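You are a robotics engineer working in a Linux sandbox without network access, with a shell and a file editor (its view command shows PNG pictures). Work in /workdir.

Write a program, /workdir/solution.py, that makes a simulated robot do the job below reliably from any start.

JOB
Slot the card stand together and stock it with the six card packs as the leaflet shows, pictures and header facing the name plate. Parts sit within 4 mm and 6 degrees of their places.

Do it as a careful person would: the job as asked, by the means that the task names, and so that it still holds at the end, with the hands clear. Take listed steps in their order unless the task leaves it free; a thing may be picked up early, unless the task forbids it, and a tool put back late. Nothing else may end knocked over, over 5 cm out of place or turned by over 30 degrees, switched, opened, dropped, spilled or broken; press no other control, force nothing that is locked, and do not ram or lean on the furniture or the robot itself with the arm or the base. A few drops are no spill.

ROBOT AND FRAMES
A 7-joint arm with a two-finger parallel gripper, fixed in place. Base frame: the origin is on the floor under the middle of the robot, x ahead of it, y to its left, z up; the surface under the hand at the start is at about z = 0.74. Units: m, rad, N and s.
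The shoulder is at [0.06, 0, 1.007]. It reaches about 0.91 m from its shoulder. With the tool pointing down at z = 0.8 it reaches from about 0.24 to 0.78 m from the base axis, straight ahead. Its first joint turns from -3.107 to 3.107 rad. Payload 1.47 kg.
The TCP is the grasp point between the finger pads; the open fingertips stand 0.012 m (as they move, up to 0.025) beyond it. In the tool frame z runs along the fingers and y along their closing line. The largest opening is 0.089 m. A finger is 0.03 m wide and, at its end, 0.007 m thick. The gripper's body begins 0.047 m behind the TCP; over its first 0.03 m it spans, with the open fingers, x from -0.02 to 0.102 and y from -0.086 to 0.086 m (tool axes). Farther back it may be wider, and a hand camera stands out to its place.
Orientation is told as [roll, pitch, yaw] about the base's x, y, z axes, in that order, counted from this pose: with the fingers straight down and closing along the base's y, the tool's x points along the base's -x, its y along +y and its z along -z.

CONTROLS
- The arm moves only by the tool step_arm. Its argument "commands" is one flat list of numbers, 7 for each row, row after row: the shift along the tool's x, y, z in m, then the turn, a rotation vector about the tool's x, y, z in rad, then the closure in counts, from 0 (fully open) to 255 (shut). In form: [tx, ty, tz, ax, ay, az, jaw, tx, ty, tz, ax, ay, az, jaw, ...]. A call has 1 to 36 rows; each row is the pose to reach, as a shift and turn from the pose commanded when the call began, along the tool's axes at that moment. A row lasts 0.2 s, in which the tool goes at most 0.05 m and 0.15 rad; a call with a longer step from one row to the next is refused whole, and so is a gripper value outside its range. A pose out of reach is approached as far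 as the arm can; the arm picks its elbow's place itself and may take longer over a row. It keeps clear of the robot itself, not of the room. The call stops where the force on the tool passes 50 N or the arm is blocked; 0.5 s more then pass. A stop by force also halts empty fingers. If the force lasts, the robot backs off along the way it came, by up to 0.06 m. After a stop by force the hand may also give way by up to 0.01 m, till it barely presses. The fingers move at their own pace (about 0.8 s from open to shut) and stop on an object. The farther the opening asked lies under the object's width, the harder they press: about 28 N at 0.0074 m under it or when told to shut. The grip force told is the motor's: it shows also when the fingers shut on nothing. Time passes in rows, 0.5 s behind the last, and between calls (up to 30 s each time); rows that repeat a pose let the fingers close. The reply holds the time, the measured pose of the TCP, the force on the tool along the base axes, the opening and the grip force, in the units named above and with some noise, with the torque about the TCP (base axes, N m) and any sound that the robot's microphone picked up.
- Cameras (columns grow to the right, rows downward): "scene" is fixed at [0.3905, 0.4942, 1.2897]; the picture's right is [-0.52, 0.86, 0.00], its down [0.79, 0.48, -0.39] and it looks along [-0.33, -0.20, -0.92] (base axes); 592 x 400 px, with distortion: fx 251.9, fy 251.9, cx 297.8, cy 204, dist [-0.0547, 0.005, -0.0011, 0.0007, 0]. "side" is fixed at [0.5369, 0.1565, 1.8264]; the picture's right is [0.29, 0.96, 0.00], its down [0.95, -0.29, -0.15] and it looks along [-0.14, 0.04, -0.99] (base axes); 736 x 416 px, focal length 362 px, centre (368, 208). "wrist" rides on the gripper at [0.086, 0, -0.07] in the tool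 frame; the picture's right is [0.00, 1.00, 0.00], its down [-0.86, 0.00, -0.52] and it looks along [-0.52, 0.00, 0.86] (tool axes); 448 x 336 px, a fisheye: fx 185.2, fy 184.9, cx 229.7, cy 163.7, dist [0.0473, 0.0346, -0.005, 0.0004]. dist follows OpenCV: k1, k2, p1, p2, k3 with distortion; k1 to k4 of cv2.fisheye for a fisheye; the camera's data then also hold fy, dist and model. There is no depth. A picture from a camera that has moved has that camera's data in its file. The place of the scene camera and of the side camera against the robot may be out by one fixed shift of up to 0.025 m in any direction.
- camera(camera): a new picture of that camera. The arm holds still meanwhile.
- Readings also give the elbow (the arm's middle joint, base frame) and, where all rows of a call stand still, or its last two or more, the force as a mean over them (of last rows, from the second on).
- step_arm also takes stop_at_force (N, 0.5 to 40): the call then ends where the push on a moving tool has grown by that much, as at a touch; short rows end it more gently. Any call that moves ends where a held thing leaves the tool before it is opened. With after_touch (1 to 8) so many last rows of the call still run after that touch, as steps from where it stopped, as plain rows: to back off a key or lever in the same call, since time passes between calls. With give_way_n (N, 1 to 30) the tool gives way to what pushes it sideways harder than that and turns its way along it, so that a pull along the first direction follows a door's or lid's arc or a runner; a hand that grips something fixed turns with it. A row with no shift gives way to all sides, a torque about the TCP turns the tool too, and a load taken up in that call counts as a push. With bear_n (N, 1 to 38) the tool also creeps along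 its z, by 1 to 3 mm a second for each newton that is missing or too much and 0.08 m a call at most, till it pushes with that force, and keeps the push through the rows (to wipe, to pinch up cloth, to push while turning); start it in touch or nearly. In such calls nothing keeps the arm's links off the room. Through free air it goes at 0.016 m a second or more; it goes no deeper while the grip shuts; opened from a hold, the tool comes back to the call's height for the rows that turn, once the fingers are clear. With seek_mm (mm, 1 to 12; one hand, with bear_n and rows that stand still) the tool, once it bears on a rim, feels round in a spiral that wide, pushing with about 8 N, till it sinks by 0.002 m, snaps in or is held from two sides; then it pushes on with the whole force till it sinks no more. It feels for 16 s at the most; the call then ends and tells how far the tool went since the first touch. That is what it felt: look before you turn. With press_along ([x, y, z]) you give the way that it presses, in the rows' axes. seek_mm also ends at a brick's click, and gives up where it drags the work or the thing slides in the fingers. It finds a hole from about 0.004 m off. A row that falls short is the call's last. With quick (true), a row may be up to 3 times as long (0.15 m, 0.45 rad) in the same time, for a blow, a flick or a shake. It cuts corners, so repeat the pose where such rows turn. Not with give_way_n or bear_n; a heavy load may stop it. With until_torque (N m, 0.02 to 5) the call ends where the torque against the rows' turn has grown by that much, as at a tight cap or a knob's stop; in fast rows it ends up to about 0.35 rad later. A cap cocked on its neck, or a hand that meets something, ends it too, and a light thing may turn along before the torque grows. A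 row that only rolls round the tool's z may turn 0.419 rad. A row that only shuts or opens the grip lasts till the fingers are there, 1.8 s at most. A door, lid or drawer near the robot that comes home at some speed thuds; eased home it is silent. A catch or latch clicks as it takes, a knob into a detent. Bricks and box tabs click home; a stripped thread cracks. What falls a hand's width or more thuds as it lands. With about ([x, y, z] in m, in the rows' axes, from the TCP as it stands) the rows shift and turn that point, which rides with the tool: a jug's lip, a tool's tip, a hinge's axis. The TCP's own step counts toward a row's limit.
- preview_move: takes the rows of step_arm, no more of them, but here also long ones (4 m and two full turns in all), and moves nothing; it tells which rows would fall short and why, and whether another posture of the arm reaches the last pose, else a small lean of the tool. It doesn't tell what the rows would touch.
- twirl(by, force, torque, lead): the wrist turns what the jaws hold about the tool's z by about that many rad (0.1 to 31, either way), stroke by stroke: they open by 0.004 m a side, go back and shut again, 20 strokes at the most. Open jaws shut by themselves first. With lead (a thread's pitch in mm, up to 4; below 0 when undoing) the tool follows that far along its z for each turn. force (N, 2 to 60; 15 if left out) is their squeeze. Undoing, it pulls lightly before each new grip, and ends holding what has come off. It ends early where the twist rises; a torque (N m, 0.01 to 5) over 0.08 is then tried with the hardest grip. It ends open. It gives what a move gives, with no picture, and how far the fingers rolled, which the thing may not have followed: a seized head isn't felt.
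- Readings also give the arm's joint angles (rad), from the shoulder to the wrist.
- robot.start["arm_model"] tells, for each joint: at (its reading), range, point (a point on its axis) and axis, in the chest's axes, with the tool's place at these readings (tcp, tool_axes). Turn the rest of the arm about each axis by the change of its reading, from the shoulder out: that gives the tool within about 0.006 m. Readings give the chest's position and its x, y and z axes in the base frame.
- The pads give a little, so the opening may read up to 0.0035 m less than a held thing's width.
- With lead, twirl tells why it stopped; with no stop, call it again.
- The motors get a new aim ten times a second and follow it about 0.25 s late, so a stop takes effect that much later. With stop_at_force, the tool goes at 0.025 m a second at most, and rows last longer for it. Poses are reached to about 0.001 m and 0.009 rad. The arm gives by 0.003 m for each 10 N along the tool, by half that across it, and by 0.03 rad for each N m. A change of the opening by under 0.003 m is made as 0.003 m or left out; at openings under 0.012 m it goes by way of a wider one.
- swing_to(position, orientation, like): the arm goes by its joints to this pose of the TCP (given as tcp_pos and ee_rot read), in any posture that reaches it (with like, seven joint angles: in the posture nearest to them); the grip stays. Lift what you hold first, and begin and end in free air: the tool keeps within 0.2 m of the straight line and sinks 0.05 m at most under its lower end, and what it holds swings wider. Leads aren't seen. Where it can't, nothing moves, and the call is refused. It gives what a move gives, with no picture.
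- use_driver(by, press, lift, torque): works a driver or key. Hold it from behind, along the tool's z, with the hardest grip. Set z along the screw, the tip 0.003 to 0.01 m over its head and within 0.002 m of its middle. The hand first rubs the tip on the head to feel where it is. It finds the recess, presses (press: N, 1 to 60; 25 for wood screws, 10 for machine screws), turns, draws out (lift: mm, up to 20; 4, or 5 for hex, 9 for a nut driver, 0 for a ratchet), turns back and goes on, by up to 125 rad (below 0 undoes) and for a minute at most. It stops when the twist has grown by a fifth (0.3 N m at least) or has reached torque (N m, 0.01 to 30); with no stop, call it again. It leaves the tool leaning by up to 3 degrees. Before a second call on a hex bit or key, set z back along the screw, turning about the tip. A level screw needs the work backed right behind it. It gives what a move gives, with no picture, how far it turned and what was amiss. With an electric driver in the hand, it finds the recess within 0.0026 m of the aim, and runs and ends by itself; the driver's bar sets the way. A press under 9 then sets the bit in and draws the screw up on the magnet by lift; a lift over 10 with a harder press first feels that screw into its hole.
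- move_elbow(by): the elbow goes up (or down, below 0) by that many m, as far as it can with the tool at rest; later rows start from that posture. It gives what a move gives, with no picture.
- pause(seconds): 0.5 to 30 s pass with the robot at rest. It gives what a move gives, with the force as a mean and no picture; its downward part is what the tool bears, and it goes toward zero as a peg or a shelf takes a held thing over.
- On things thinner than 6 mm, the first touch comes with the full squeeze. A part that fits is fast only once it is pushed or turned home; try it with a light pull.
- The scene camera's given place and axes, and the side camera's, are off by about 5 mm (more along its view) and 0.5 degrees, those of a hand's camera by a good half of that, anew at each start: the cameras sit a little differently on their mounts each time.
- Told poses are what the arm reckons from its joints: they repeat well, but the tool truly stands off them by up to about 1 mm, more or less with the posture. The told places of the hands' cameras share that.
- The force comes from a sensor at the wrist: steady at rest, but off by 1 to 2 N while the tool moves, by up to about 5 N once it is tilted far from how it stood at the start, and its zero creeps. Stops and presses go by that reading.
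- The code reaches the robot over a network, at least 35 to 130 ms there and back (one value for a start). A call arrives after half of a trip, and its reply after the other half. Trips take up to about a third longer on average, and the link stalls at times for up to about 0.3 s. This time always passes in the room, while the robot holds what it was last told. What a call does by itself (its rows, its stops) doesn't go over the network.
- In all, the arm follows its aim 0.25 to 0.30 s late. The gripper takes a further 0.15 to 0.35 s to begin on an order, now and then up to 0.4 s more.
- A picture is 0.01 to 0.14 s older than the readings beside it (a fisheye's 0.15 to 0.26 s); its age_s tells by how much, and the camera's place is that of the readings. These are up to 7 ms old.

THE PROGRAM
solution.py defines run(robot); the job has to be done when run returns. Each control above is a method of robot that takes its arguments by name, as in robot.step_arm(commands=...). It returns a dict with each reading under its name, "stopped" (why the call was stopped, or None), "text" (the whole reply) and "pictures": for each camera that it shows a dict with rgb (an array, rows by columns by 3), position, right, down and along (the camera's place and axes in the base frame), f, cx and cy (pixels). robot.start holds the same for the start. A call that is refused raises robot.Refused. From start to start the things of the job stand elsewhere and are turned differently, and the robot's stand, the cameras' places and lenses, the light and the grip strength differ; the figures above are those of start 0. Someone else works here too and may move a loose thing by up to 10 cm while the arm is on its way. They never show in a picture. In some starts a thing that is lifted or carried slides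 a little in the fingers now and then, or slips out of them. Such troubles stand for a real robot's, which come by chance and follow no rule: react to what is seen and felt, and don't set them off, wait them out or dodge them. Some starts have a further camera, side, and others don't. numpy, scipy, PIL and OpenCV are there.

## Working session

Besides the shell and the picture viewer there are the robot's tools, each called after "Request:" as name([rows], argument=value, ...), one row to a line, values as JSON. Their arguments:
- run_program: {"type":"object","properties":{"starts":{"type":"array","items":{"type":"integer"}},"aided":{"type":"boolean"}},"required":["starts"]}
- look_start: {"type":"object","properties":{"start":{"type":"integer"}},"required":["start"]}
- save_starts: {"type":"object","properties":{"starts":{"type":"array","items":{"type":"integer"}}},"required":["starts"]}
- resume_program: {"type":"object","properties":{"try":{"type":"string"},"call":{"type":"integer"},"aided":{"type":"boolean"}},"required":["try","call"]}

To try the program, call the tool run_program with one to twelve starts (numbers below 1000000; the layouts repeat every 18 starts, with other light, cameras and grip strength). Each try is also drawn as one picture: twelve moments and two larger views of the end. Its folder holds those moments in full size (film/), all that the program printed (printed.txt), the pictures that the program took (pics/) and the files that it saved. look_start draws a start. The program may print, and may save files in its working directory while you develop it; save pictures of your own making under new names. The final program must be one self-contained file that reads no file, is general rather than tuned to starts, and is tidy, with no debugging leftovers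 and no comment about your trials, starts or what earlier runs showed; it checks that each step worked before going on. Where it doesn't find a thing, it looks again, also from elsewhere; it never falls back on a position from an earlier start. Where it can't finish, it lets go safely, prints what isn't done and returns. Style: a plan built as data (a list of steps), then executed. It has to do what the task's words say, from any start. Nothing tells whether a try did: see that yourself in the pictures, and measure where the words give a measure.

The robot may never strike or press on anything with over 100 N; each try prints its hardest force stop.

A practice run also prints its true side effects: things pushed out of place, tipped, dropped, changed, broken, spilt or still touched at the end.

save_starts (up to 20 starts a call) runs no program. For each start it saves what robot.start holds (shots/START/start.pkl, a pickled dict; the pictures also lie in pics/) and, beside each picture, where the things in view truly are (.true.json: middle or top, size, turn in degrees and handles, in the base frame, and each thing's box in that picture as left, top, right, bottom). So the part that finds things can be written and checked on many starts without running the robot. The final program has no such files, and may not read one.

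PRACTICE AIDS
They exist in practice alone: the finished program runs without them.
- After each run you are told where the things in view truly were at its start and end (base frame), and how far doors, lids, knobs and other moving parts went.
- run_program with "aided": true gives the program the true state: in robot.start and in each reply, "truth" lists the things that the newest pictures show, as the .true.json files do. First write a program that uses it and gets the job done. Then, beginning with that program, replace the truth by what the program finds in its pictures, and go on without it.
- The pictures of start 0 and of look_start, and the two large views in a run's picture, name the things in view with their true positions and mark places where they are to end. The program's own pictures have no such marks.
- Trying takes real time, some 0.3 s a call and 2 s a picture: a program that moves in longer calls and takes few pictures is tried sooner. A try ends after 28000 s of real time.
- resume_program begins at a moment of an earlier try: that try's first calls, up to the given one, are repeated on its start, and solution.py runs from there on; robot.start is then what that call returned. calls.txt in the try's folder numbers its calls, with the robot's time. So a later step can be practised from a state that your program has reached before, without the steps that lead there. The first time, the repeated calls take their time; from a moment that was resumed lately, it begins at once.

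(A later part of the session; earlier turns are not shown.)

```bash
cd /workdir && cat src/i_eyes.py src/e_room.py; cat src/z_dev.py
```

```text
# ---------------------------------------------------------------- keeping track of the bench

SWAY = give(1.2, 1.2, 0.8, 0.1, 0.1, 0.1)
MOUNTING = give(2, 2, 3, 0.3, 0.3, 0.3)
SEATED = give(0.7, 0.7, 0.4, 0.7, 0.7, 0.5)
STANDING = give(0.4, 0.4, 0, 0, 0, 0.2)
TOLERANCE = 3.2 * MM, 5 * DEG

# Where the camera goes to survey the bench, and what it looks at, in the bench's frame.
VIEWS = (((0.15, -0.22, 0.36), (0.17, -0.18, 0)), ((0.38, -0.25, 0.34), (0.33, -0.15, 0)),
         ((0.43, -0.02, 0.34), (0.33, -0.07, 0)), ((0.15, 0.04, 0.34), (0.22, -0.03, 0)),
         ((-0.12, 0.0, 0.36), (-0.12, -0.06, 0)), ((-0.31, -0.19, 0.36), (-0.24, -0.14, 0)))


def looseness(body):
    """How far a thing at rest may be from where it is thought to be."""
    return SEATED if body.parent else leeway(body, 1.5, 1.5 if settled(body) is None else 0.3)


class Watcher:
    """Moves the hand and its camera about, and keeps a picture of the bench in mind."""

    def __init__(self, robot):
        self.arm = Arm(robot)
        self.mount = Body("camera", None, CAMERA)
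        self.things, self.missing, self.placed = [], [], {}
        self.bench = self.rack = self.plinth = self.white = self.held = None
        self.rounds = itertools.cycle(((-100, 0, 100), (-70, 30, 130), (-130, -30, 70)))

    def room(self, *without):
        return Room([body for body in self.things if body not in without])

    def loose(self):
        return [body for body in self.things if body.shape in GRIPS and body.parent is None]

    def movable(self):
        """The things that may move by themselves: not the bench, nor the parts that later ones have built in."""
        built_in = [body for body in list(self.placed.values())[:-1] if body.shape is not PACK]
        return [body for body in self.things[2:] if body not in built_in]

    def go(self, pose, speed=0.14, floor=MAT + 0.085):
        """Takes the hand, with what it holds, over everything to a pose."""
        arm = self.arm
        load = [(np.eye(4), hand_boxes(round(arm.width, 3)))]
        arm.correct(arm.told)
        if self.held:
            load.append((self.held.local, self.held.shape.boxes))
        else:
            arm.unwind()
        up, across, down = route(self.room(self.held), load, arm.aim, pose, arm.spin, floor)
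        if lean_of(pose) > 30 * DEG and down:
            arm.follow([arm.aim, *up, *across], speed)
            arm.raise_elbow()
            up = across = []
        arm.follow([*up, *across, *down, pose], speed)
        arm.raise_elbow()

    def spread(self, width):
        """Sets the opening, after lifting the hand as far as that needs."""
        room, arm = self.room(), self.arm
        lifts = [shift(z=height) @ arm.aim for height in np.arange(0, 0.1, 0.01)]
        clear = next((pose for pose in lifts if room.gap(pose, hand_boxes(width)) > 0.003), lifts[0])
        if clear is not lifts[0]:
            arm.move(clear)
        arm.open_to(width)

    def look(self):
        picture = self.arm.look(self.mount)
        if self.held:
            self.held.parent = picture.hand
        return picture

    def measure(self, free):
        """Takes a picture, places the hand by all that it shows, and fits what is free."""
        picture = self.look()
        found = fit([picture], self.things[2:], self.things, {picture.hand: SWAY, **free})
        self.arm.correct(picture.hand.pose)
        return picture, found

    def views(self, sights):
        """Pictures from these places, or from as little higher as leaves the hand room."""
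        pictures, room = [], self.room()
        for eye, target, spins in sights:
            for pose in (vantage(eye + lift * Z, target, spins) for lift in np.arange(0, 0.16, 0.02)):
                if min(room.gap(pose, hand_boxes(0.004)), room.arm_gap(pose)) > 0.027:
                    self.go(pose, floor=MAT + 0.17)
                    pictures.append(self.look())
                    break
        return pictures

    def circle(self, target, spins=(-100, 0, 100)):
        """Pictures of a place from several sides."""
        bearing = np.arctan2(target[1], target[0] - SHOULDER[0])
        return self.views((target + 0.27 * Z + 0.11 * turn(Z, bearing + spin * DEG)[:3, 0], target, (spin,))
                          for spin in sorted(spins, reverse=bool(self.arm.spin > 0)))

    def tour(self, spins=range(-150, 151, 30)):
        """Pictures of the whole bench."""
        return self.views((*apply(self.bench.pose, view), spins) for view in VIEWS)

    def find_bench(self):
        """Looks down from high up till it has seen the whole mat. Gives the last picture."""
        blue, bearing = blue_ground(self.look()), to_polar(self.arm.aim)[1]
        for swing in (0, 0, 25, -25, 60, -60, 100, -100):
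            if blue.sum() > 300:
                bearing = np.arctan2(*(GROUND[blue].mean(0) - SHOULDER)[1::-1])
            eye = apply(flat(SHOULDER[0], 0, 1.2, np.clip(bearing + swing * DEG, -2.6, 2.6)), 0.44 * X)
            pose = vantage(eye, eye - Z, (0,), 0)
            self.arm.follow(sum(arch_over(self.arm.aim, pose, 1.09, self.arm.spin), []), 0.16)
            picture = self.look()
            blue |= blue_ground(picture)
            pose = mat_frame(GROUND[blue]) if blue.sum() > 2000 else None
            if pose is not None:
                self.bench = Body("bench", BENCH, pose)
                self.things = [self.bench, Body("leaflet", LEAFLET, pose @ LEAFLET_PLACE)]
                return picture
        raise Trouble("the mat is nowhere to be seen")

    def calibrate(self, pictures):
        """Fits mat, leaflet and the camera's mount together, from several guesses of how deep the camera sits."""
        bench, leaflet = self.things
        guess, fits = bench.pose, []
        for depth in (-11, -6, -1, 4, 9):
            bench.local, leaflet.local, self.mount.local = guess, guess @ LEAFLET_PLACE, CAMERA @ shift(z=depth * MM)
            for size in (6, 3):
                free = {bench: give(size, size, yaw=size / 6), leaflet: give(size, size, size / 3, 1, 0, size / 6),
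                        self.mount: MOUNTING}
                found = fit(pictures, self.things, self.things, free)
            fits.append((sum(found.values())[0].sum(), depth, bench.local, leaflet.local, self.mount.local))
        bench.local, leaflet.local, self.mount.local = max(fits)[2:]

    def adjust(self, pictures, mount=False):
        """Fits all things, and the hand in each picture, to these pictures."""
        free = {self.mount: MOUNTING} if mount else {}
        free.update({picture.hand: 0.6 * SWAY for picture in pictures})
        free.update({body: looseness(body) for body in self.movable()})
        return fit(pictures, self.things[2:], self.things, free)

    def lose(self, body):
        """Notes that a thing, with what rides on it, is not where it was."""
        self.missing.append([body] + [other for other in self.things if body in other.chain()[1:]])
        self.things = [other for other in self.things if other not in self.missing[-1]]

    def hints(self, body):
        """Where a lost thing is likely to be: where it was, and the slots and places that take it."""
        poses = [body.pose] if body.pose[2, 3] else []
        if poses and body.shape in GRIPS:
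            poses += [self.rack.pose @ slot for name, slot in RACK_SLOTS if name == body.name]
            poses += [self.place(step) for step in FITTINGS if step.part == body.name]
        return poses

    def place(self, step):
        return self.plinth.pose @ shift(*np.multiply(step.place, MM))

    def in_place(self, step, body, distance, angle):
        middle = shift(*body.shape.boxes[:, 0].mean(0))
        errors = [apart(self.place(step) @ flip @ middle, body.pose @ middle) for flip in FLIPS[:1 + step.reversible]]
        return np.less(errors, (distance, angle)).all(1).any()

    def read(self, pictures, body):
        """Sets a pack's pose right by its print. Tells whether it had been wrong."""
        change = true_turn(pictures, body, self.things) if body.shape is PACK else None
        if change is not None:
            body.local = body.local @ change
        return change is not None

    def locate(self, pictures, least):
        """Searches these pictures for what is missing, for as long as that finds more that fits well enough."""
        found = []
        while self.missing:
            sights, count = [Sight(picture, self.white, self.things) for picture in pictures], len(found)
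            for family in list(self.missing):
                body, before = family[0], family[0].pose
                if find(sights, family, self.things, self.hints(body)) >= least:
                    self.missing.remove(family)
                    self.things += family
                    found.append((body, before))
                    for sight, member in itertools.product(sights, family):
                        sight.cover(member.name, member.pose, member.shape.boxes)
                else:
                    body.put(before)
            if len(found) == count:
                break
        for body, before in found:
            pose = settled(body)
            body.put(body.pose if pose is None else pose)
            if body.shape is PACK:
                body.put(max(body.pose @ QUARTERS, key=lambda pose: pose[:3, 2] @ before[:3, 2]))
                self.read(pictures, body)

    def search(self, pictures, *targets):
        """Locates what is missing. While something is not found, looks round the targets, then over the whole bench.

        A fair fit will do only after the last look.
        """
        self.locate(pictures, GOOD_FIT)
        looks = [functools.partial(self.circle, target, (-150, -50, 50, 150)) for target in targets]
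        looks += [functools.partial(self.tour, spins) for spins in ((-30, 0, 30), (-120, 120))]
        for look in looks:
            if self.missing:
                pictures = pictures + look()
                self.locate(pictures, FAIR_FIT if look is looks[-1] else GOOD_FIT)
        return pictures

    def survey(self):
        """Finds the bench, then the rack with its panels and the plinth, then the shelves and the packs."""
        self.arm.open_to(0.004)
        pictures = [self.find_bench(), *self.tour()]
        self.white = white_of(pictures)
        self.calibrate(pictures)
        self.rack, self.plinth = Body("rack", RACK, np.eye(4)), Body("plinth", PLINTH, np.eye(4))
        panels = [Body(name, SHAPES[name], slot, self.rack) for name, slot in RACK_SLOTS]
        self.missing = [[self.rack, *panels], [self.plinth]]
        pictures = self.search(pictures)
        if self.missing:
            raise Trouble(f"the {self.missing[0][0].name} is nowhere to be seen")
        pictures += self.circle(self.plinth.pose[:3, 3])
        self.adjust(pictures, mount=True)
        self.missing = [[Body(step.part, SHAPES[step.part], np.eye(4))]
                        for step in FITTINGS[::-1] if SHAPES[step.part] in (SHELF, PACK)]
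        self.adjust(self.search(pictures), mount=True)

    def take_stock(self, target):
        """Looks round a place, finds again what has moved, and notes which parts are still in the stand.

        The boards in the stand lie in shade: one counts as gone only if it is looked at, and then found elsewhere.
        """
        self.spread(0.004)
        pictures = self.circle(target, next(self.rounds))
        shaded = [body for body in self.placed.values() if body.shape is not PACK]
        for body, found in self.adjust(pictures).items():
            judged = body not in shaded or np.linalg.norm(body.pose[:3, 3] - target) < 0.02
            plain = body in self.loose() or body in shaded and body.shape is not SHELF
            if judged and body in self.movable() and amiss(found, 0.6 if plain else 0.45):
                self.lose(body)
        pictures = self.search(pictures, target)
        for family in [family for family in self.missing if family[0] in shaded]:
            self.missing.remove(family)
            self.things += family
        self.adjust(pictures)
        for step, body in list(self.placed.items()):
            if body not in self.things or not self.in_place(step, body, 0.008, 10 * DEG):
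                body.put(self.placed.pop(step).pose)
        for step, body in itertools.product(FITTINGS, self.loose()):
            if body.name == step.part and step not in self.placed and self.in_place(step, body, *TOLERANCE):
                self.placed[step] = body
        for body in self.placed.values():
            body.put(body.pose, self.plinth)
        return pictures

# ---------------------------------------------------------------- room for the hand

class Room:
    """The boxes that the hand has to keep clear of."""

    def __init__(self, bodies):
        self.bodies = bodies
        self.axes = np.array([body.pose[:3, :3] for body in bodies for _ in body.shape.boxes])
        self.middles = np.concatenate([apply(body.pose, body.shape.boxes[:, 0]) for body in bodies])
        self.halves = np.concatenate([body.shape.boxes[:, 1] for body in bodies])

    def gap(self, pose, boxes, enough=0.03):
        """The least distance between these boxes and the room; below zero where they overlap."""
        spans = self.middles - apply(pose, boxes[:, 0])[:, None]
        outside = np.maximum(np.abs(np.einsum("nmj,mjk->nmk", spans, self.axes)) - self.halves, 0)
        radii = np.linalg.norm(boxes[:, 1], axis=1)[:, None]
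        mine, theirs = np.nonzero(np.linalg.norm(outside, axis=2) - radii < enough)
        if not len(mine):
            return enough
        other = np.einsum("ji,pjk->pki", pose[:3, :3], self.axes[theirs])
        own = np.broadcast_to(np.eye(3), other.shape)
        axes = np.concatenate([own, other, np.cross(own[:, :, None], other[:, None]).reshape(-1, 9, 3)], axis=1)
        length = np.linalg.norm(axes, axis=2)
        distance = np.abs(np.einsum("paj,pj->pa", axes, spans[mine, theirs] @ pose[:3, :3]))
        distance -= np.einsum("paj,pj->pa", np.abs(axes), boxes[mine, 1])
        distance -= np.einsum("pak,pk->pa", np.abs(np.einsum("paj,pkj->pak", axes, other)), self.halves[theirs])
        return min(enough, np.where(length > 0.05, distance / (length + 1e-9), -1).max(1).min())

    def arm_gap(self, tool):
        """The same for the wrist and the forearm, less an allowance for the elbow's swing."""
        return min(self.gap(pose, boxes, 0.04) for pose, boxes in arm_links(tool)) - 0.01

    def inland(self, points, outline):
        """How far points are inside the outline of one of the bench's boxes."""
        bench = next(body for body in self.bodies if body.shape is BENCH)
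        return (outline[1] - np.abs(apply(inverse(bench.pose), points) - outline[0]))[..., :2].min(-1)

    def over_mat(self, points, margin):
        return (self.inland(points, BENCH.boxes[0]) > margin).all()

    def hazard(self, points):
        """How likely a part that falls at these points is to go over the table's edge, or to send a pack over it."""
        packs = [body.pose[:3, 3] for body in self.bodies if body.shape is PACK and body.parent is None]
        ways = [np.linalg.norm((points - by)[..., :2], axis=-1) + self.inland(by, BENCH.boxes[1])
                for by in (points, *packs)]
        return np.exp(-np.array(ways) / 0.07).sum(0)


def radius_of(pose):
    return np.linalg.norm((pose[:3, 3] - SHOULDER)[:2])


def to_polar(tool):
    """A tool pose as radius, bearing and height, its lean and its spin, the last two as the arm sees them."""
    x, y, _ = tool[:3, 3] - SHOULDER
    bearing = np.arctan2(y, x)
    rotation = turn(Z, -bearing) @ tool @ DOWN
    axis = np.cross(Z, rotation[:3, 2])
    lean = unit(axis) * np.arctan2(np.linalg.norm(axis), rotation[2, 2])
    spin = wrap(yaw_of(turn(lean, -1) @ rotation) - np.pi)
    return np.array([np.hypot(x, y), bearing, tool[2, 3], lean[0], lean[1], spin])


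def from_polar(polar):
    radius, bearing, height, lean_x, lean_y, spin = polar
    rotation = turn((lean_x, lean_y, 0), 1) @ turn(Z, spin + np.pi) @ DOWN
    return flat(SHOULDER[0], 0, height, bearing) @ shift(radius) @ rotation


def within_reach(polar, spare=0.01):
    """The pose, drawn in towards the shoulder as far as the arm needs."""
    polar = np.array(polar)
    while reach_left(from_polar(polar)) < spare and polar[0] > 0.3:
        polar[0] -= 0.003
    return from_polar(polar)


def line(start, end, stride=0.02):
    """Poses along the straight way from one pose to another."""
    distance, angle = apart(start, end)
    count = int(max(distance / stride, angle / (4 * stride))) + 1
    step = untwist(inverse(start) @ end)
    return [start @ twist(step * k / count) for k in range(1, count + 1)]


def strain(tools):
    """How awkward poses are for the arm: leaning, stretched out, folded up or at the end of the wrist's turn."""
    spans = (tools[..., :3, 3] - SHOULDER) * (1, 1, 0)
    outward, across, along = unit(spans), tools[..., :3, 0], tools[..., :3, 2]
    lean = lean_of(tools)
    spin = np.abs(np.arctan2(np.cross(outward, across)[..., 2], (outward * across).sum(-1)))
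    room_behind = np.linalg.norm(spans, axis=-1) - 0.35 * (outward * along).sum(-1)
    spare = reach_left(tools)
    cost = (lean / (45 * DEG)) ** 2 + 2 * np.clip(1 - spare / 0.015, 0, 1) + 2 * np.clip((spin / DEG - 160) / 12, 0, 1)
    cost = cost + 30 * np.clip(0.4 - room_behind, 0, None) * np.clip(lean / (20 * DEG), 0, 1) ** 2
    return np.where((lean > 66 * DEG) | (spare < MM) | (across[..., 2] < -0.6), np.inf, cost)


def vantage(eye, target, spins, squint=17 * DEG):
    """The easiest tool pose from which the camera looks from about this place at the target, past the fingers."""
    along = unit(np.subtract(target, eye))
    poses = []
    for spin in spins:
        inward = -turn(Z, np.arctan2(eye[1], eye[0] - SHOULDER[0]) + spin * DEG)[:3, 0]
        down = unit(inward - along * (inward @ along))
        wanted = frame(np.array([np.cross(down, along), down, along]).T, eye) @ turn(X, -squint) @ inverse(CAMERA)
        pose = within_reach(to_polar(wanted), 0.015)
        poses.append((strain(pose) + 15 * apart(pose, wanted)[0] + abs(spin) / 300, spin, pose))
    return min(poses)[2]


def arch_over(start, end, height, spin_from, swerve=0.0):
    """Three legs: up to a height, across round the shoulder with a swerve to one side, and down.

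    The wrist stays within its turn.
    """
    first, last = to_polar(start), to_polar(end)
    first[5] = spin_from
    spare = min(0.01, reach_left(start), reach_left(end)) - 1e-4
    corners = [first, first.copy(), last.copy(), last]
    corners[1][2], corners[2][2] = max(height, first[2]), max(height, last[2])
    outwards, round_about = unit((last - first)[:2] * (1, 0.6))
    legs = []
    for a, b, bow in zip(corners, corners[1:], np.outer((0, swerve, 0), (round_about, -outwards / 0.6, 0, 0, 0, 0))):
        count = int(np.linalg.norm((b - a + 2 * bow) * (1, 0.65, 1, 0.25, 0.25, 0.18)) / 0.015 + 0.95)
        parts = np.linspace(0, 1, count + 1)[1:]
        legs.append([within_reach(a + (b - a) * part + bow * np.sin(np.pi * part), spare) for part in parts])
    return legs


def route(room, load, start, end, spin_from, floor):
    """A low way above a floor that keeps the load, boxes with their seats on the tool, clear of the room.

    It begins with a step aside if something hangs over the start. A part is carried where a fall would do least harm.
    """
    def gap(tool):
        return min(room.arm_gap(tool), *(room.gap(tool @ seat, boxes) for seat, boxes in load))

    def clear(legs):
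        return all(gap(pose) >= needs[k] for k in (1, 0, 2) for pose in legs[k][::-1])

    def risk(legs):
        points = np.reshape([pose[:3, 3] for pose in legs[1]], (-1, 3))
        return (room.hazard(points) + 0.1) @ (points[:, 2] - hang - MAT)

    needs = min(gap(start), 0.003) - 1.5 * MM, 0.025, min(gap(end), 0.003) - 1.5 * MM
    hang = max(tool[2, 3] - lowest(tool @ seat, boxes) for tool in (start, end) for seat, boxes in load)
    heights = np.arange(max(floor + hang, min(start[2, 3], end[2, 3])), 1.3, 0.015)
    swerves = (0, 0.05, -0.05, 0.1, -0.1) if len(load) > 1 else (0,)
    for aside in [0 * X, *(far * turn(Z, k * 45 * DEG)[:3, 0] for far in (0.012, 0.03) for k in range(8))]:
        first, ways = line(start, shift(*aside) @ start, 0.006), []
        for swerve in swerves if min(map(gap, first)) >= needs[0] else ():
            arches = (arch_over(first[-1], end, height, spin_from, swerve) for height in heights)
            ways += itertools.islice(filter(clear, arches), 1)
        if ways:
            up, across, down = min(ways, key=risk)
            return first + up, across, down
    raise Trouble("there is no free way")


import pickle, traceback, builtins, sys, time
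DETAIL = []; EVENTS = []
def note(*a): DETAIL.append(' '.join(map(str, a)))
def event(*a): note('**', *a); EVENTS.append(' '.join(map(str, a)))
np.set_printoptions(suppress=True, precision=2, linewidth=200)
def fmt(T): v = untwist(T); return np.r_[v[:3]/MM, v[3:]/DEG].round(1)
f1 = lambda v: ' '.join(f'{x:.1f}' for x in v)
NAMES = {v: k for k, v in list(globals().items()) if isinstance(v, Shape)}
_find = find
def find(sights, family, things, hints=()):
    t = time.process_time(); r = _find(sights, family, things, hints); b = family[0]; v = sum(fit([s.picture for s in sights], family, things + family, {}).values())
    note('  find', b.name, r > .66, len(sights), f'{share(v):.2f}/{v[1].sum():.0f} {time.process_time() - t:.0f}s', fmt(b.pose), f'sound {r:.2f}'); return r
Base = Worker
class Worker(Base):
    def __init__(self, robot):
        super().__init__(robot); self.log = []; globals()['W'] = self
        cam = robot.camera
        def camera(**k):
            r = cam(**k); self.raw = r; self.calls += 1; return r
        robot.camera = camera; self.calls = 0
        st = robot.step_arm; seen = set()
        def step_arm(**k):
            r = st(**k); self.calls += 1; lines = [x for x in r['text'].split('\n') if not any(x.startswith(y) for y in ('t:', 'tcp_pos', 'ee_rot', 'ft_force', 'mean force', 'wrist_t', 'width', 'grip_f', 'joint', 'elbow', 'chest'))]
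            key = ''.join(c for c in ' '.join(lines) if not c.isdigit())
            if key not in seen or 'heard' in key: seen.add(key); note('  >>', r['t'], lines, r['stopped'])
            return r
        robot.step_arm = step_arm
        feel = self.arm.feel
        def feel2(pose, *a):
            r = feel(pose, *a); note('  feel', r, f1(fmt(inverse(pose) @ self.arm.tool)), '|', f1(self.arm.reading['ft_force'])); return r
        self.arm.feel = feel2
    def state(self):
        return [dict(name=b.name, shape=NAMES[b.shape], pose=b.pose, held=b is self.held, placed=b in self.placed.values(), parent=b.parent and b.parent.name) for b in self.things]
    def look(self):
        p = super().look(); self.pic = p; self.told = p.hand.pose; self.locals = {b: b.local for b in self.things}
        f = sys._getframe(1); names = []
        while f: names.append(f.f_code.co_name); f = f.f_back
        tag = next(n for n in names if n in ('survey', 'take_stock', 'measure_load', 'take', 'centre', 'put', 'push'))
        self.log.append(dict(tag=tag, pic=self.raw['pictures']['wrist'], width=p.width, q=self.arm.reading['joint angles'], t=self.arm.reading['t'], truth=self.raw.get('truth'), before=self.state(), mount=self.mount.local, white=self.white)); p.entry = self.log[-1]
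        return p
    def measure(self, free):
        picture, found = super().measure(free); body = list(free)[-1]; l = self.log[-1]
        l.update(after=self.state(), name=body.name, index=self.things.index(body), hand=picture.hand.pose)
        out = f"{share(found[body]):.2f}/{found[body][1].sum():.0f} d[{f1(fmt(inverse(self.locals[body]) @ body.local))}] hand[{f1(fmt(inverse(self.told) @ picture.hand.pose)[:3])}]"
        out += ' ' + ','.join(f'{b.name}:{share(v):.2f}' for b, v in found.items() if b is not body and amiss(v, .6))
        note(len(self.log) - 1, f"t{self.arm.reading['t']:.0f}", l['tag'], body.name, out)
        return picture, found
    def measure_load(self):
        super().measure_load(); d = fmt(inverse(self.locals[self.held]) @ self.held.local); e = inverse(self.pic.hand.pose) @ self.pic.entry['after'][self.pic.entry['index']]['pose']
        if apart(e, self.held.local)[0] > 1e-6: event('swung', self.held.name, f1(d))
    def adjust(self, pictures, mount=False):
        found = super().adjust(pictures, mount)
        for p in pictures: p.entry.update(hand=p.hand.pose, mount=self.mount.local, after=self.state())
        note('adjust', len(pictures), f'#{len(self.log)}', f1(fmt(inverse(CAMERA) @ self.mount.local)), ' '.join(f'{b.name[:4]}:{share(v):.2f}' for b, v in found.items())); return found
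    def lose(self, body): event('lose', body.name); super().lose(body)
    def read(self, pictures, body):
        r = super().read(pictures, body)
        if r: (event if self.log[-1]['tag'] != 'survey' else note)('read turned', body.name)
        return r
    def shift_part(self, body, grip, goal, step):
        T = body.pose @ GRIPS[body.shape][0][grip]
        (note if step else event)('move', body.name, 'final' if step else 'aside', f'w{GRIPS[body.shape][1][grip] * 1000:.0f} lean {lean_of(T) / DEG:.0f}>{lean_of(goal.tools[grip]) / DEG:.0f}')
        super().shift_part(body, grip, goal, step)
    def centre(self, step, body, width):
        t = self.arm.reading['t']; super().centre(step, body, width)
        if self.arm.reading['t'] > t + 2: event('centred', body.name)
    def push(self, body, first, last):
        event('push', body.name, f1((last - first)[:2, 3] / MM)); super().push(body, first, last)
    def review(self, pictures, steps):
        n = len(self.redone); super().review(pictures, steps)
        if len(steps) == 1 or len(self.redone) > n: event('review', steps[0] and steps[0].part, 'redo', [s.part for s in self.redone[n:]])
    def free_hand(self):
        e = sys._getframe(1).f_locals.get('last')
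        if e: event(f"t{self.arm.reading['t']:.0f} #{len(self.log)} TROUBLE", e, self.held and self.held.name, f'z{self.arm.tool[2, 3]:.3f}'); note('   at', [f.name for f in traceback.extract_tb(e.__traceback__)])
        super().free_hand()
_run = run
def run(robot):
    try: _run(robot)
    except Exception: print(traceback.format_exc()[-900:])
    finally:
        err = [np.abs(fmt(inverse(W.place(s)) @ b.pose)[:3]).max() for s, b in W.placed.items()]
        for s, b in W.placed.items(): note('final', s.part, fmt(inverse(W.place(s)) @ b.pose))
        print('; '.join(EVENTS)[:1500], '| worst', max(err or [0]))
        pickle.dump(W.log, open('log.pkl', 'wb')); open('detail.txt', 'w').write('\n'.join(DETAIL))
```

```bash
cd /workdir && ls runs/057 && ls runs/057/*55* && cat runs/057/*55*/printed.txt | head -30 && grep -n "\*\*\|>>" runs/057/*55*/detail.txt | cut -c1-420 | tail -50
```

```text
ls: cannot access 'runs/057': No such file or directory
```

```bash
cd /workdir && cat src/a_geometry.py | sed -n 95,175p; cat t49.py; cat e055.py | head -40; rm -f packs.pkl; df -h . | tail -1
```

```text
def box(x, y, z):
    """A box from its spans in mm, as its middle and half size in m."""
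    spans = np.array([x, y, z], float) * MM
    return np.array([spans.mean(1), np.ptp(spans, axis=1) / 2])


def within(boxes, points):
    return (np.abs(points[:, None] - boxes[:, 0]) < boxes[:, 1]).all(2).any(1)


def lowest(pose, boxes):
    return (apply(pose, boxes[:, 0])[:, 2] - boxes[:, 1] @ np.abs(pose[2, :3])).min()


def oblong(u, v):
    return [(u[0], v[0]), (u[1], v[0]), (u[1], v[1]), (u[0], v[1])]


def prism(outline, axis, span, only=None):
    """Edges of an anticlockwise outline (mm) drawn out along an axis.

    An edge is its two ends and, for each of its faces, the normal and the way across.
    """
    w, u, v = np.roll(np.eye(3), -axis, axis=0)
    ring = [(a * u + b * v) * MM for a, b in outline]
    low, high = (w * s * MM for s in span)
    edges = []
    for k, here in enumerate(ring):
        before, after = ring[k - 1], ring[(k + 1) % len(ring)]
        out, last = unit(np.cross(after - here, w)), unit(np.cross(here - before, w))
        depth = -out * min(np.ptp(np.array(ring) @ out), 0.03)
        edges.append((here + high, after + high, w, depth, out, low - high))
        edges.append((here + low, after + low, -w, depth, out, high - low))
        if np.cross(last, out) @ w > 0.5:
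            edges.append((here + low, here + high, last, before - here, out, after - here))
    return [e for e in edges if only is None or only((e[0] + e[1]) / 2 / MM)]


def mark(outline, axis, level, facing):
    """Edges of an outline drawn on a face."""
    edges = prism(outline, axis, (level, level))
    normal = np.eye(3)[axis] * facing
    return [(a, b, normal, across, normal, -unit(across)) for a, b, n, across, _, _ in edges if n[axis] > 0.5]


class Shape:
    """A thing's edges, as points to look for in pictures, and the boxes that it fills."""

    def __init__(self, edges, boxes):
        self.boxes = np.array(boxes)
        rows, order = [], []
        for a, b, *faces in edges:
            half = max(0, int((np.linalg.norm(b - a) / 2 - 1.2 * MM) / EDGE_SPACING))
            ticks, tangent = range(-half, half + 1), unit(b - a)
            order += ticks
            rows += [[(a + b) / 2 + tangent * k * EDGE_SPACING, tangent, *faces] for k in ticks]
        rows = np.array(rows).reshape(-1, 6, 3)
        self.points, self.tangents, self.order = rows[:, 0], rows[:, 1], np.array(order, int)
        self.normals, self.across = rows[:, [2, 4]], rows[:, [3, 5]]


class Body:
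    """A thing with a pose, which may ride on another."""

    def __init__(self, name, shape, pose, parent=None):
        self.name, self.shape, self.local, self.parent = name, shape, pose, parent

    @property
    def pose(self):
        return self.local if self.parent is None else self.parent.pose @ self.local

    def put(self, pose, parent=None):
        self.parent = parent
        self.local = pose if parent is None else inverse(parent.pose) @ pose

    def chain(self):
        return [self] + (self.parent.chain() if self.parent else [])
# true end errors from the last truth in aided logs
from data import *
def errors(T):
    pl=[t for t in T if 'plinth' in t['name']][0]; P=flat(*pl['centre'][:2],.764,pl['yaw']*DEG); out=[]
    for st in FITTINGS:
        sh=SHAPES[st.part]; lo=(sh.boxes[:,0]-sh.boxes[:,1]).min(0); hi=(sh.boxes[:,0]+sh.boxes[:,1]).max(0); want=np.array(st.place)*MM+(lo+hi)/2
        key='side' if 'side' in st.part else st.part.split(' pack')[0]
        c=[(np.linalg.norm(apply(inverse(P),t['centre'])-want),t['tilt'],abs(wrap((t['yaw']-pl['yaw'])*DEG*(1+st.reversible))/(1+st.reversible))/DEG,apply(inverse(P),t['centre'])-want) for t in T if key in t['name']]
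        out.append(min(c,key=lambda c:c[0]) if c else (9,0,0,0))
    return out
if __name__=='__main__':
  for n in logs():
    if n[:3] in sys.argv[1:]:
        L=log(n); T={}
        T=max((l['truth'] for l in L[-3:]),key=len); e=errors(T)
        print(n,len(T),' '.join(f'{x[0]*1000:.1f}' for x in e),'| tilt',max(abs(x[1]) for x in e),'yaw',round(max(x[2] for x in e)))
from t73 import *
ENDS = {
130: "495 265 755 56|449 199 825 56|541 332 825 56|538 236 786 56|509 256 803 56|480 276 837 56|451 295 897 56|524 247 796 55|548 282 813 55|500 211 813 56|466 285 864 55|470 231 847 56|519 302 847 55|494 266 830 -125|441 250 881 55|490 322 881 55",
131: "395 319 755 -155|469 353 825 -155|322 285 825 -155|373 367 786 25|388 335 803 -155|402 303 837 -155|417 271 897 -155|410 287 864 25|341 333 813 -156|419 369 813 -156|395 318 830 25|357 302 847 -155|435 338 847 -155|380 350 796 25|449 306 881 -155|371 269 881 -155",
132: "391 175 755 149|461 134 825 149|322 217 825 149|418 220 786 149|400 190 803 149|382 160 837 149|364 130 897 149|372 145 864 149|446 185 813 149|372 228 813 149|391 175 830 -31|427 153 847 150|354 198 847 149|409 205 796 -31|336 167 881 149|409 122 881 149",
133: "486 253 755 -41|426 307 825 -41|547 200 825 -41|452 214 786 139|475 241 803 139|498 267 837 -41|521 293 897 -41|463 229 796 -42|495 199 813 -41|431 256 813 -41|510 280 864 -41|454 282 847 -41|518 224 847 -41|487 254 830 139|477 309 881 -41|543 251 881 -42",
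134: "448 146 755 78|432 67 825 78|465 225 825 78|499 135 786 -102|465 142 803 -102|431 150 837 78|397 157 897 78|414 153 864 78|492 181 813 78|474 96 813 78|482 139 796 78|458 189 847 78|440 104 847 78|448 146 830 78|405 112 881 78|424 196 881 78",
135: "486 257 755 54|438 192 825 54|534 322 825 54|528 226 786 -126|500 247 803 54|471 268 837 -126|443 288 897 54|457 279 864 54|488 202 813 54|539 271 813 54|485 258 830 53|512 292 847 53|460 222 847 53|514 237 796 -127|432 243 881 53|484 312 881 53",
137: "493 207 755 -138|553 261 825 -138|432 153 825 -138|458 246 786 42|481 220 803 42|505 193 837 -138|528 167 897 -138|516 180 864 42|501 263 813 -139|438 205 813 -139|493 207 830 42|458 180 847 -138|525 236 847 -138|470 232 796 -138|484 152 881 -138|548 209 881 -138",
138: "372 220 755 84|363 140 825 84|379 301 825 84|424 215 786 84|388 218 803 84|353 222 837 84|319 225 897 84|336 224 864 84|411 259 813 84|401 173 813 84|370 221 830 -96|376 263 847 84|367 177 847 84|405 217 796 -95|332 181 881 84|340 267 881 84",
139: "464 346 755 153|536 309 825 153|391 382 825 153|487 392 786 153|471 361 803 -27|455 330 837 -27|440 298 897 153|464 345 830 153|441 396 813 153|517 356 813 153|447 314 864 153|425 365 847 153|503 325 847 153|478 376 796 153|409 333 881 153|485 295 881 153",
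}
show(ENDS); fronts('055',ENDS)
/dev/vda        252G   11G   71G  13% /
```

```bash
cd /workdir && ls; ls runs | tail -30; cat data.py | head -40; cat t73.py; cat t72.py | head -30
```

```text
A3.pkl
R88.npy
above.pkl
base.py
build.sh
data.py
dev.py
e.py
e055.py
e1.py
e2.py
e3.py
e4.py
e5.py
e6.py
e7.py
e8.py
e9.py
ed.py
final_v1.py
final_v2.py
final_v3.py
lib0.py
meas.py
mkresume.py
mount3.pkl
o1.txt
o2.txt
o_after.txt
o_before.txt
pics
runs
s136.pkl
sheet.py
shots
sol.py
solution.py
src
src_bak_ctx10
src_bak_ctx4
src_bak_ctx5
src_bak_ctx6
src_bak_ctx7
src_bak_ctx7b
src_bak_ctx8
start0
t1.py
t10.py
t11.py
t12.py
t13.py
t14.py
t15.py
t16.py
t17.py
t18.py
t19.py
t2.py
t20.py
t21.py
t22.py
t23.py
t24.py
t25.py
t26.py
t27.py
t28.py
t29.py
t3.py
t30.py
t31.py
t32.py
t33.py
t34.py
t35.py
t36.py
t37.py
t38.py
t39.py
t4.py
t40.py
t41.py
t42.py
t43.py
t44.py
t45.py
t46.py
t47.py
t48.py
t49.py
t5.py
t50.py
t51.py
t52.py
t53.py
t54.py
t55.py
t56.py
t57.py
t58.py
t59.py
t6.py
t60.py
t61.py
t62.py
t63.py
t64.py
t65.py
t66.py
t67.py
t68.py
t69.py
t7.py
t70.py
t71.py
t72.py
t73.py
t74.py
t75.py
t76.py
t77.py
t78.py
t79.py
t8.py
t80.py
t81.py
t82.py
t83.py
t84.py
t85.py
t86.py
t87.py
t88.py
t89.py
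t9.py
t90.py
t91.py
t92.py
t93.py
t94.py
t95.py
v
052_start96
052_start97
053_start96
054_start58
054_start61
054_start62
054_start64
054_start67
054_start68
054_start98
054_start99
055_start130
055_start131
055_start132
055_start133
055_start134
055_start135
055_start136
055_start137
055_start138
055_start139
056_start136
057_start55
057_start56
057_start57
057_start59
057_start60
057_start63
057_start65
057_start66
from dev import *
import os
def logs():
    out=[]
    for f in sorted(glob.glob('/workdir/runs/0*/log.pkl')):
        n=os.path.basename(os.path.dirname(f))
        if int(n[:3])>=14: out.append(n)
    return out
def log(n): return pickle.load(open(f'/workdir/runs/{n}/log.pkl','rb'))
def survey_of(n):
    L=[l for l in log(n)[:35] if l["tag"]=="survey" and "after" in l]; return L
# rectified front views of the finished stand from the last pictures of unaided runs
import glob, json
from t72 import *
def front(d, end):
    v=list(map(float,end.split('|')[0].split())); pl=flat(v[0]/1000,v[1]/1000,.764,v[3]*DEG); best=None
    for f in sorted(glob.glob(d+'/pics/*_wrist.json'))[-3:]:
        j=json.load(open(f)); j['rgb']=cv2.imread(f[:-4]+'png')[...,::-1]
        p=Picture(j,Body('camera',None,CAMERA),0.004); e=apply(inverse(pl),p.pose[:3,3])
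        if best is None or e[1]<best[0]: best=(e[1],p)
    p=best[1]; eye=p.pose[:3,3]; c=apply(pl,(0,0,.085)); z=unit(c-eye); x=unit(np.cross(z,Z)); y=np.cross(z,x)
    u,v=np.meshgrid(np.linspace(-.115,.115,380),np.linspace(-.11,.11,360)); im=sample(p.rgb,p.project(c+u[...,None]*x+v[...,None]*y),cv2.INTER_CUBIC)
    im=(np.clip(im/np.percentile(im,99.5),0,1)**.4*255).astype(np.uint8).copy(); cv2.putText(im,d[5:],(5,20),0,.6,(0,255,255),2); return im
def fronts(run,ENDS): save('s.png',grid([front(f'runs/{run}_start{s}',e) for s,e in ENDS.items()],4))
if __name__=='__main__': fronts('042',ENDS)
from t49 import *
ENDS = {
110: "530 276 755 -45|473 333 825 -45|588 219 825 -45|493 238 786 135|518 264 803 135|543 288 837 135|567 313 897 -45|505 251 796 -45|536 219 813 -45|474 281 813 -45|555 300 864 135|499 306 847 -45|561 244 847 -45|531 276 830 135|524 331 881 -45|586 270 881 -45",
111: "460 206 755 -45|404 264 825 -45|518 149 825 -45|423 169 786 135|448 194 803 135|473 219 837 -45|498 243 897 -45|486 231 864 -45|406 214 813 -45|467 152 813 -45|436 183 796 135|491 175 847 -45|430 237 847 -45|460 207 830 -45|454 262 881 -45|516 201 881 -45",
112: "495 265 755 56|449 199 825 55|541 333 825 55|538 236 786 56|509 256 803 -124|480 276 837 -124|451 295 897 56|523 246 796 56|549 282 813 55|500 211 813 56|466 286 864 -124|470 230 847 56|519 302 847 55|494 266 830 -124|442 250 881 56|490 322 881 56",
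113: "395 319 755 -155|469 353 825 -155|322 285 825 -155|374 366 786 -155|388 334 803 25|403 303 837 25|418 271 897 -155|410 286 864 25|341 333 813 -155|420 370 813 -156|396 318 830 25|356 301 847 -156|435 337 847 -155|381 350 796 25|449 305 881 -155|371 269 881 -155",
114: "391 175 755 149|460 133 825 149|321 217 825 149|418 220 786 -31|400 190 803 -31|382 160 837 -31|364 130 897 149|408 205 796 -31|372 227 813 149|446 182 813 149|372 145 864 149|428 153 847 149|353 198 847 149|390 175 830 -31|336 169 881 149|410 124 881 149",
115: "486 253 755 -41|426 307 825 -41|547 199 825 -41|452 214 786 -42|475 240 803 139|498 267 837 139|521 293 897 -41|464 227 796 -41|496 197 813 -42|431 255 813 -41|510 280 864 -41|453 281 847 -41|519 224 847 -41|486 254 830 -41|477 308 881 -41|542 250 881 -41",
116: "448 146 755 78|431 67 825 78|465 225 825 78|499 135 786 -102|465 142 803 78|431 149 837 -102|397 157 897 78|414 153 864 78|492 180 813 78|473 95 813 78|482 139 796 -102|458 188 847 78|440 104 847 78|447 146 830 78|404 111 881 78|424 196 881 78",
117: "486 257 755 54|438 192 825 54|534 323 825 54|528 226 786 -126|499 247 803 -126|471 268 837 -126|443 288 897 54|457 278 864 54|488 201 813 54|541 271 813 54|485 257 830 54|512 292 847 54|460 222 847 54|513 237 796 -127|432 243 881 54|484 313 881 54",
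118: "438 243 755 -129|489 305 825 -129|386 180 825 -129|397 276 786 51|424 254 803 -129|452 231 837 -129|479 209 897 -129|466 220 864 -129|382 232 813 -130|439 298 813 -130|438 242 830 51|410 210 847 -129|465 277 847 -129|411 264 796 51|492 254 881 -130|437 188 881 -129",
119: "493 207 755 -138|554 260 825 -139|433 153 825 -139|459 246 786 -138|482 219 803 -138|505 193 837 42|528 167 897 -138|517 180 864 41|502 263 813 -139|438 205 813 -138|471 233 796 42|461 178 847 -138|526 236 847 -139|494 206 830 -138|484 151 881 -139|549 209 881 -138",
}
NAMES="plinth,side,side,low rail,tall rail,tall rail,header,shelf,strawberry,strawberry,shelf,sunflower,sunflower,shelf,rose,rose".split(',')
def show(ENDS):
  for s,t in ENDS.items():
    T=[dict(name=n,centre=np.array(v[:3])/1000,yaw=v[3],tilt=0) for n,r in zip(NAMES,t.split('|')) for v in [list(map(float,r.split()))]]
    e=errors(T); print(s,' '.join(f'{x[0]*1000:.1f}' for x in e),'| max',f'{max(x[0] for x in e)*1000:.1f}','yaw',round(max(x[2] for x in e)))
if __name__=='__main__': show(ENDS)
```

```bash
cd /workdir && cat runs/057_start55/printed.txt | cut -c1-1800; grep -n "\*\*\|>>" runs/057_start55/detail.txt | cut -c1-330 | tail -42; sed -n 1,95p src/a_geometry.py | grep -n "reach_left" -A8; grep -n "def reach_left" -A14 src/b_parts.py; grep -n "def arm_links" -A22 src/b_parts.py
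```

```text
Traceback (most recent call last):
  File "solution.py", line 2189, in run
    try: _run(robot)
         ~~~~^^^^^^^
  File "solution.py", line 2102, in run
    trouble = worker.attempt(step)
  File "solution.py", line 2215, in attempt
    return super().attempt(step)
           ~~~~~~~~~~~~~~~^^^^^^
  File "solution.py", line 2085, in attempt
    self.take_stock(self.plinth.pose[:3, 3] if self.focus is None else self.focus)
    ~~~~~~~~~~~~~~~^^^^^^^^^^^^^^^^^^^^^^^^^^^^^^^^^^^^^^^^^^^^^^^^^^^^^^^^^^^^^^^
  File "solution.py", line 2218, in take_stock
    if self.fails > 5: raise RuntimeError('gave up')
                       ^^^^^^^^^^^^^^^^^^^^^^^^^^^^^
RuntimeError: gave up

review right side redo []; t181 #25 TROUBLE test drop low rail z0.914; lose low rail; review low rail redo []; t262 #37 TROUBLE test drop tall rail z0.888; lose tall rail; t300 #41 TROUBLE the fingers missed the tall rail tall rail z0.839; lose tall rail; push tall rail 44.4 -37.3; lose tall rail; lose tall rail; move tall rail aside w5 lean 43>15; t623 #75 TROUBLE test drop tall rail z1.014; lose tall rail; move tall rail aside w72 lean 35>55; t671 #80 TROUBLE a move stopped: it fell short tall rail z0.945; move tall rail aside w72 lean 35>55; t735 #87 TROUBLE a move stopped: it fell short tall rail z0.935; move tall rail aside w72 lean 35>55; t802 #94 TROUBLE a move stopped: it fell short tall rail z0.927; move tall rail aside w72 lean 35>55; t870 #101 TROUBLE a move stopped: it fell short tall rail z0.933; move tall rail aside w72 lean 35>55; t935 #108 TROUBLE a move stopped: it fell short tall rail z0.935 | worst 1.0
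1:  >> 1.8 [] None
21:  >> 107.0 ["stopped in row 7: the force on the tool changed by as much as was asked; the commanded pose now lies on the row's line, as far along as the tool got"] stopped in row 7: the force on the tool changed by as much as was asked; the commanded pose now lies on the row's line, as far along as the tool got
37:** review right side redo []
43:  >> 179.2 ['heard: thud'] None
44:** t181 #25 TROUBLE test drop low rail z0.914
46:** lose low rail
61:** review low rail redo []
67:** t262 #37 TROUBLE test drop tall rail z0.888
69:** lose tall rail
77:** t300 #41 TROUBLE the fingers missed the tall rail tall rail z0.839
79:** lose tall rail
84:** push tall rail 44.4 -37.3
88:** lose tall rail
90:** lose tall rail
98:** move tall rail aside w5 lean 43>15
120:  >> 621.8 ['heard: thud'] None
121:** t623 #75 TROUBLE test drop tall rail z1.014
123:** lose tall rail
128:** move tall rail aside w72 lean 35>55
133:  >> 671.1 ["out of reach, approached as far as the arm can: row 3 (row 3: the arm would meet the robot's body; short by 0.009 m and 0.0 rad)"] None
134:** t671 #80 TROUBLE a move stopped: it fell short tall rail z0.945
143:** move tall rail aside w72 lean 35>55
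148:** t735 #87 TROUBLE a move stopped: it fell short tall rail z0.935
157:** move tall rail aside w72 lean 35>55
162:** t802 #94 TROUBLE a move stopped: it fell short tall rail z0.927
171:** move tall rail aside w72 lean 35>55
176:** t870 #101 TROUBLE a move stopped: it fell short tall rail z0.933
185:** move tall rail aside w72 lean 35>55
190:** t935 #108 TROUBLE a move stopped: it fell short tall rail z0.935
30:def reach_left(tool):
31-    """How much farther the arm could stretch at this pose."""
32-    axis = tool[..., :3, 2]
33-    wrist = tool[..., :3, 3] - 0.247 * axis - SHOULDER
34-    return 0.6488 - np.hypot((wrist * axis).sum(-1), np.linalg.norm(np.cross(wrist, axis), axis=-1) - 0.076)
35-
36-
37-WRIST_BOXES = np.array([box((-62, 125), (-70, 70), (-60, 55))])
38-FOREARM_BOXES = np.array([box((-330, 0), (-65, 65), (-62, 62))])
39-UPPER_ARM, FOREARM = 0.2977, 0.3512
40-
41-
42-def arm_links(tool):
43-    """Pose and boxes of the wrist and of the forearm, with the elbow up."""
44-    axis = tool[:3, 2]
42:def arm_links(tool):
43-    """Pose and boxes of the wrist and of the forearm, with the elbow up."""
44-    axis = tool[:3, 2]
45-    top = tool[:3, 3] - 0.247 * axis - SHOULDER
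46-    outward = top
47-    for _ in range(3):
48-        across = unit(outward - axis * (outward @ axis))
49-        wrist = top - 0.076 * across
50-        span, sideways = np.linalg.norm(wrist), unit(np.cross(Z, wrist))
51-        bend = np.arccos(min(1, (FOREARM ** 2 + span ** 2 - UPPER_ARM ** 2) / (2 * FOREARM * span)))
52-        forearm, outward = (unit(wrist) * np.cos(a) + np.cross(sideways, unit(wrist)) * np.sin(a)
53-                            for a in (bend, bend + 0.22))
54-    return [(frame(np.array([across, np.cross(axis, across), axis]).T, SHOULDER + wrist), WRIST_BOXES),
55-            (frame(np.array([forearm, sideways, np.cross(forearm, sideways)]).T, SHOULDER + wrist), FOREARM_BOXES)]
56-
57-
58-# ---------------------------------------------------------------- the kit (mm)
59-
60-TABLE, MAT = 0.740, 0.746
61-PLY = (-2.5, 2.5)
62-SLOT_ROWS = (-52.5, -17.5, 17.5, 52.5)
63-STEP_TOPS = (42, 76, 110, 144)
64-
```

```bash
cd /workdir && cat t93.py; cat ed.py; cat dev.py; cat src/z_drop4.py; cat mkresume.py
```

```text
# low rail tipped over on the rack
from t34 import *
def case(i,y=-1.3,sign=-1,k=2):
    w=setup(i,k); st=FITTINGS[k]; b=[b for b in w.things if b.name==st.part and b not in w.placed.values()][0]
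    b.put(w.rack.pose@shift(0,y*MM,.0205)@turn(X,sign*90*DEG)); return w,st,b
if __name__=='__main__':
  for i in eval(sys.argv[1]):
    w,st,b=case(i); t=time.time(); print(i,round(radius_of(b.pose),2),solve(w,st),f'{time.time()-t:.0f}s',flush=True)
def sub(f,a,b,n=1):
    s=open('/workdir/src/'+f).read(); assert s.count(a)>=1,(f,a); open('/workdir/src/'+f,'w').write(s.replace(a,b) if n==0 else s.replace(a,b,n))
import glob,sys,types,pickle,json
def source(): return ''.join(open(f).read() for f in sorted(glob.glob('/workdir/src/[a-y]_*.py')))
open('/workdir/sol.py','w').write(source())
from sol import *
from lib0 import save,rect,start,truth
np.set_printoptions(suppress=True,precision=3,linewidth=200)
def load(run,name='log.pkl'): return pickle.load(open(glob.glob(f'/workdir/runs/{run}_*')[0]+'/'+name,'rb'))
def pic_of(l,mount=None): return Picture(l['pic'],mount or Body('m',None,CAMERA),l['width'])
def asdict(p): return dict(rgb=np.sqrt(p.rgb*255).astype(np.uint8),position=p.pose[:3,3],right=p.pose[:3,0],down=p.pose[:3,1],along=p.pose[:3,2],f=p.focal[0],fy=p.focal[1],cx=p.centre[0],cy=p.centre[1],dist=p.dist,model='fisheye' if p.fisheye else 'radial')
def fmt(T): v=untwist(T); return np.r_[v[:3]/MM,v[3:]/DEG].round(2)
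def overlay(p,bodies,others=(),s=3,crop=None):
    im=p.rgb/np.percentile(p.rgb,99.5); im=(np.clip(im,0,1)**0.35*255).astype(np.uint8); im=cv2.resize(im,None,fx=s,fy=s,interpolation=cv2.INTER_CUBIC)
    for b in bodies:
        i,px,n=clear_edges(p,b,[*bodies,*others])
        if not len(i): continue
        o,st=nearest_edges(edge_profiles(p,px,n,1.75))
        for q,oo,ss in zip(px,o,st):
            cv2.circle(im,tuple((((q+.5)*s-.5)*16).astype(int)),14,(0,255,0) if abs(oo)<1 and ss>2.5*p.grain else (255,0,0),-1,cv2.LINE_AA,4)
    if crop is not None: im=im[crop[1]*s:crop[3]*s,crop[0]*s:crop[2]*s]
    return im[::-1,::-1]
def grid(ims,nc):
    h=max(i.shape[0] for i in ims); w=max(i.shape[1] for i in ims)
    ims=[np.pad(i,((0,h-i.shape[0]),(0,w-i.shape[1]),(0,0))) for i in ims]
    while len(ims)%nc: ims.append(ims[0]*0)
    return np.vstack([np.hstack(ims[i:i+nc]) for i in range(0,len(ims),nc)])
def true_pose(t):
    """pose of the shape frame from a truth entry (upright things)"""
    n=t['name']; c=np.array(t['centre']); yaw=t['yaw']*DEG
    if 'plinth' in n: return PLINTH,flat(c[0],c[1],t['foot_top_z'][1],yaw)
    if 'shelf' in n: return SHELF,flat(c[0],c[1],t['foot_top_z'][0],yaw)
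    if 'pack' in n: return PACK,flat(*c,yaw)@turn(X,-t['tilt']*DEG)
    if 'low rail' in n: return LOW_RAIL,flat(c[0],c[1],t['foot_top_z'][0],yaw)
    if 'tall rail' in n: return TALL_RAIL,flat(c[0],c[1],t['foot_top_z'][0],yaw)
    if 'header' in n: return HEADER,flat(c[0],c[1],t['foot_top_z'][0],yaw)
    if 'side' in n: return LEFT_SIDE,flat(c[0],c[1],t['foot_top_z'][0],yaw)
import sol
def bodies_of(l,key='after',L=None):
    st=l.get(key) or l['before']
    return [Body(s['name'],getattr(sol,s['shape']),s['pose'].copy()) for s in st]
def pic_m(l,mount=None,fitted=True):
    p=pic_of(l,mount or Body('m',None,l['mount'] if l['mount'][0,3]>.05 else CAMERA@l['mount']))
    if 'hand' in l and fitted: p.hand.local=l['hand']
    return p
def show(run,idx,s=2,nc=2,crop=(20,0,440,290),key='after'):
    L=load(run); ims=[]
    for i in idx:
        l=L[i]; B=[b for b in bodies_of(l,key) if b.shape is not BENCH]
        im=overlay(pic_m(l),B,s=s,crop=crop).copy(); cv2.putText(im,f"{i} {l['tag']}",(5,25),0,.8,(0,255,255),2); ims.append(im)
    save('s.png',grid(ims,nc))
def shown(run,idx,s=2,nc=2,crop=(20,0,440,290),key='after',marks=True):
    L=pickle.load(open(f'/workdir/runs/{run}/log.pkl','rb')); ims=[]
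    for i in idx:
        l=L[i]; B=[b for b in bodies_of(l,key) if b.shape is not BENCH] if marks else []
        im=overlay(pic_m(l),B,s=s,crop=crop).copy(); cv2.putText(im,f"{i} {l['tag']}",(5,25),0,.8,(0,255,255),2); ims.append(im)
    save('s.png',grid(ims,nc))

# dev only: lets go of the rails on the way, to exercise the recovery
Logged = Worker
PLAN = [Step("survey"), *FITTINGS[:5]]
class Worker(Logged):
    def __init__(self, robot):
        super().__init__(robot); self.dropped = set(); self.rng = np.random.default_rng(int(abs(robot.start['joint angles'][0]) * 1e3 + robot.start['pictures']['wrist']['rgb'].sum()) % 99991)
    def go(self, pose, speed=0.14, floor=MAT + 0.085):
        b, arm = self.held, self.arm
        if b and b.shape in (LOW_RAIL, TALL_RAIL) and b not in self.dropped and any(s.part == b.name for s in FITTINGS if s not in self.placed and all(x in self.placed for x in FITTINGS[:FITTINGS.index(s)])):
            self.dropped.add(b)
            legs = route(self.room(b), [(np.eye(4), hand_boxes(round(arm.width, 3))), (b.local, b.shape.boxes)], arm.aim, pose, arm.spin, floor)
            P = sum(legs, []); u = self.rng.uniform(.2, 1)
            k = int(len(legs[0]) * u) if self.rng.random() < .5 else len(legs[0]) + int((len(P) - len(legs[0])) * (u - .2))
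            arm.follow(P[:k + 1], speed); w = arm.width; arm.open_to(w + .004); arm.open_to(0)
            raise Trouble('test drop')
        super().go(pose, speed, floor)
    def attempt(self, step):
        self.fails = 0
        return super().attempt(step)
    def take_stock(self, target):
        self.fails += 1
        if self.fails > 5: raise RuntimeError('gave up')
        return super().take_stock(target)
# usage: mkresume.py RUN LOGINDEX  -> src/z_resume.py
from data import *
n,i=sys.argv[1],int(sys.argv[2]); L=log(n); l=L[i]; st=l.get('after') or l['before']
white=next(x['white'] for x in L if x['white'] is not None)
data=dict(state=[{**s,'pose':s['pose'].tolist()} for s in st],mount=l['mount'].tolist(),white=white.tolist())
open('src/z_resume.py','w').write(f'''
STATE = {data!r}
Resumed = Worker
class Worker(Resumed):
    def survey(self):
        self.things = [Body(s['name'], globals()[s['shape']], np.array(s['pose'])) for s in STATE['state']]
        self.bench = self.things[0]; self.rack, self.plinth = (next(b for b in self.things if b.name == k) for k in ('rack', 'plinth'))
        self.mount.local, self.white = np.array(STATE['mount']), np.array(STATE['white'])
        for s, b in zip(STATE['state'], self.things):
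            if s['parent'] == 'rack': b.put(b.pose, self.rack)
        for st in FITTINGS:
            for s, b in zip(STATE['state'], self.things):
                if s['placed'] and b.name == st.part and self.in_place(st, b, .01, .2): self.placed[st] = b; b.put(b.pose, self.plinth)
        self.arm.open_to(self.arm.width)
    def gather(self): pass
''')
t=l['t']; print([x for x in open(f'runs/{n}/calls.txt') if 'camera' in x and abs(float(x.split()[1])-t)<.5])
```

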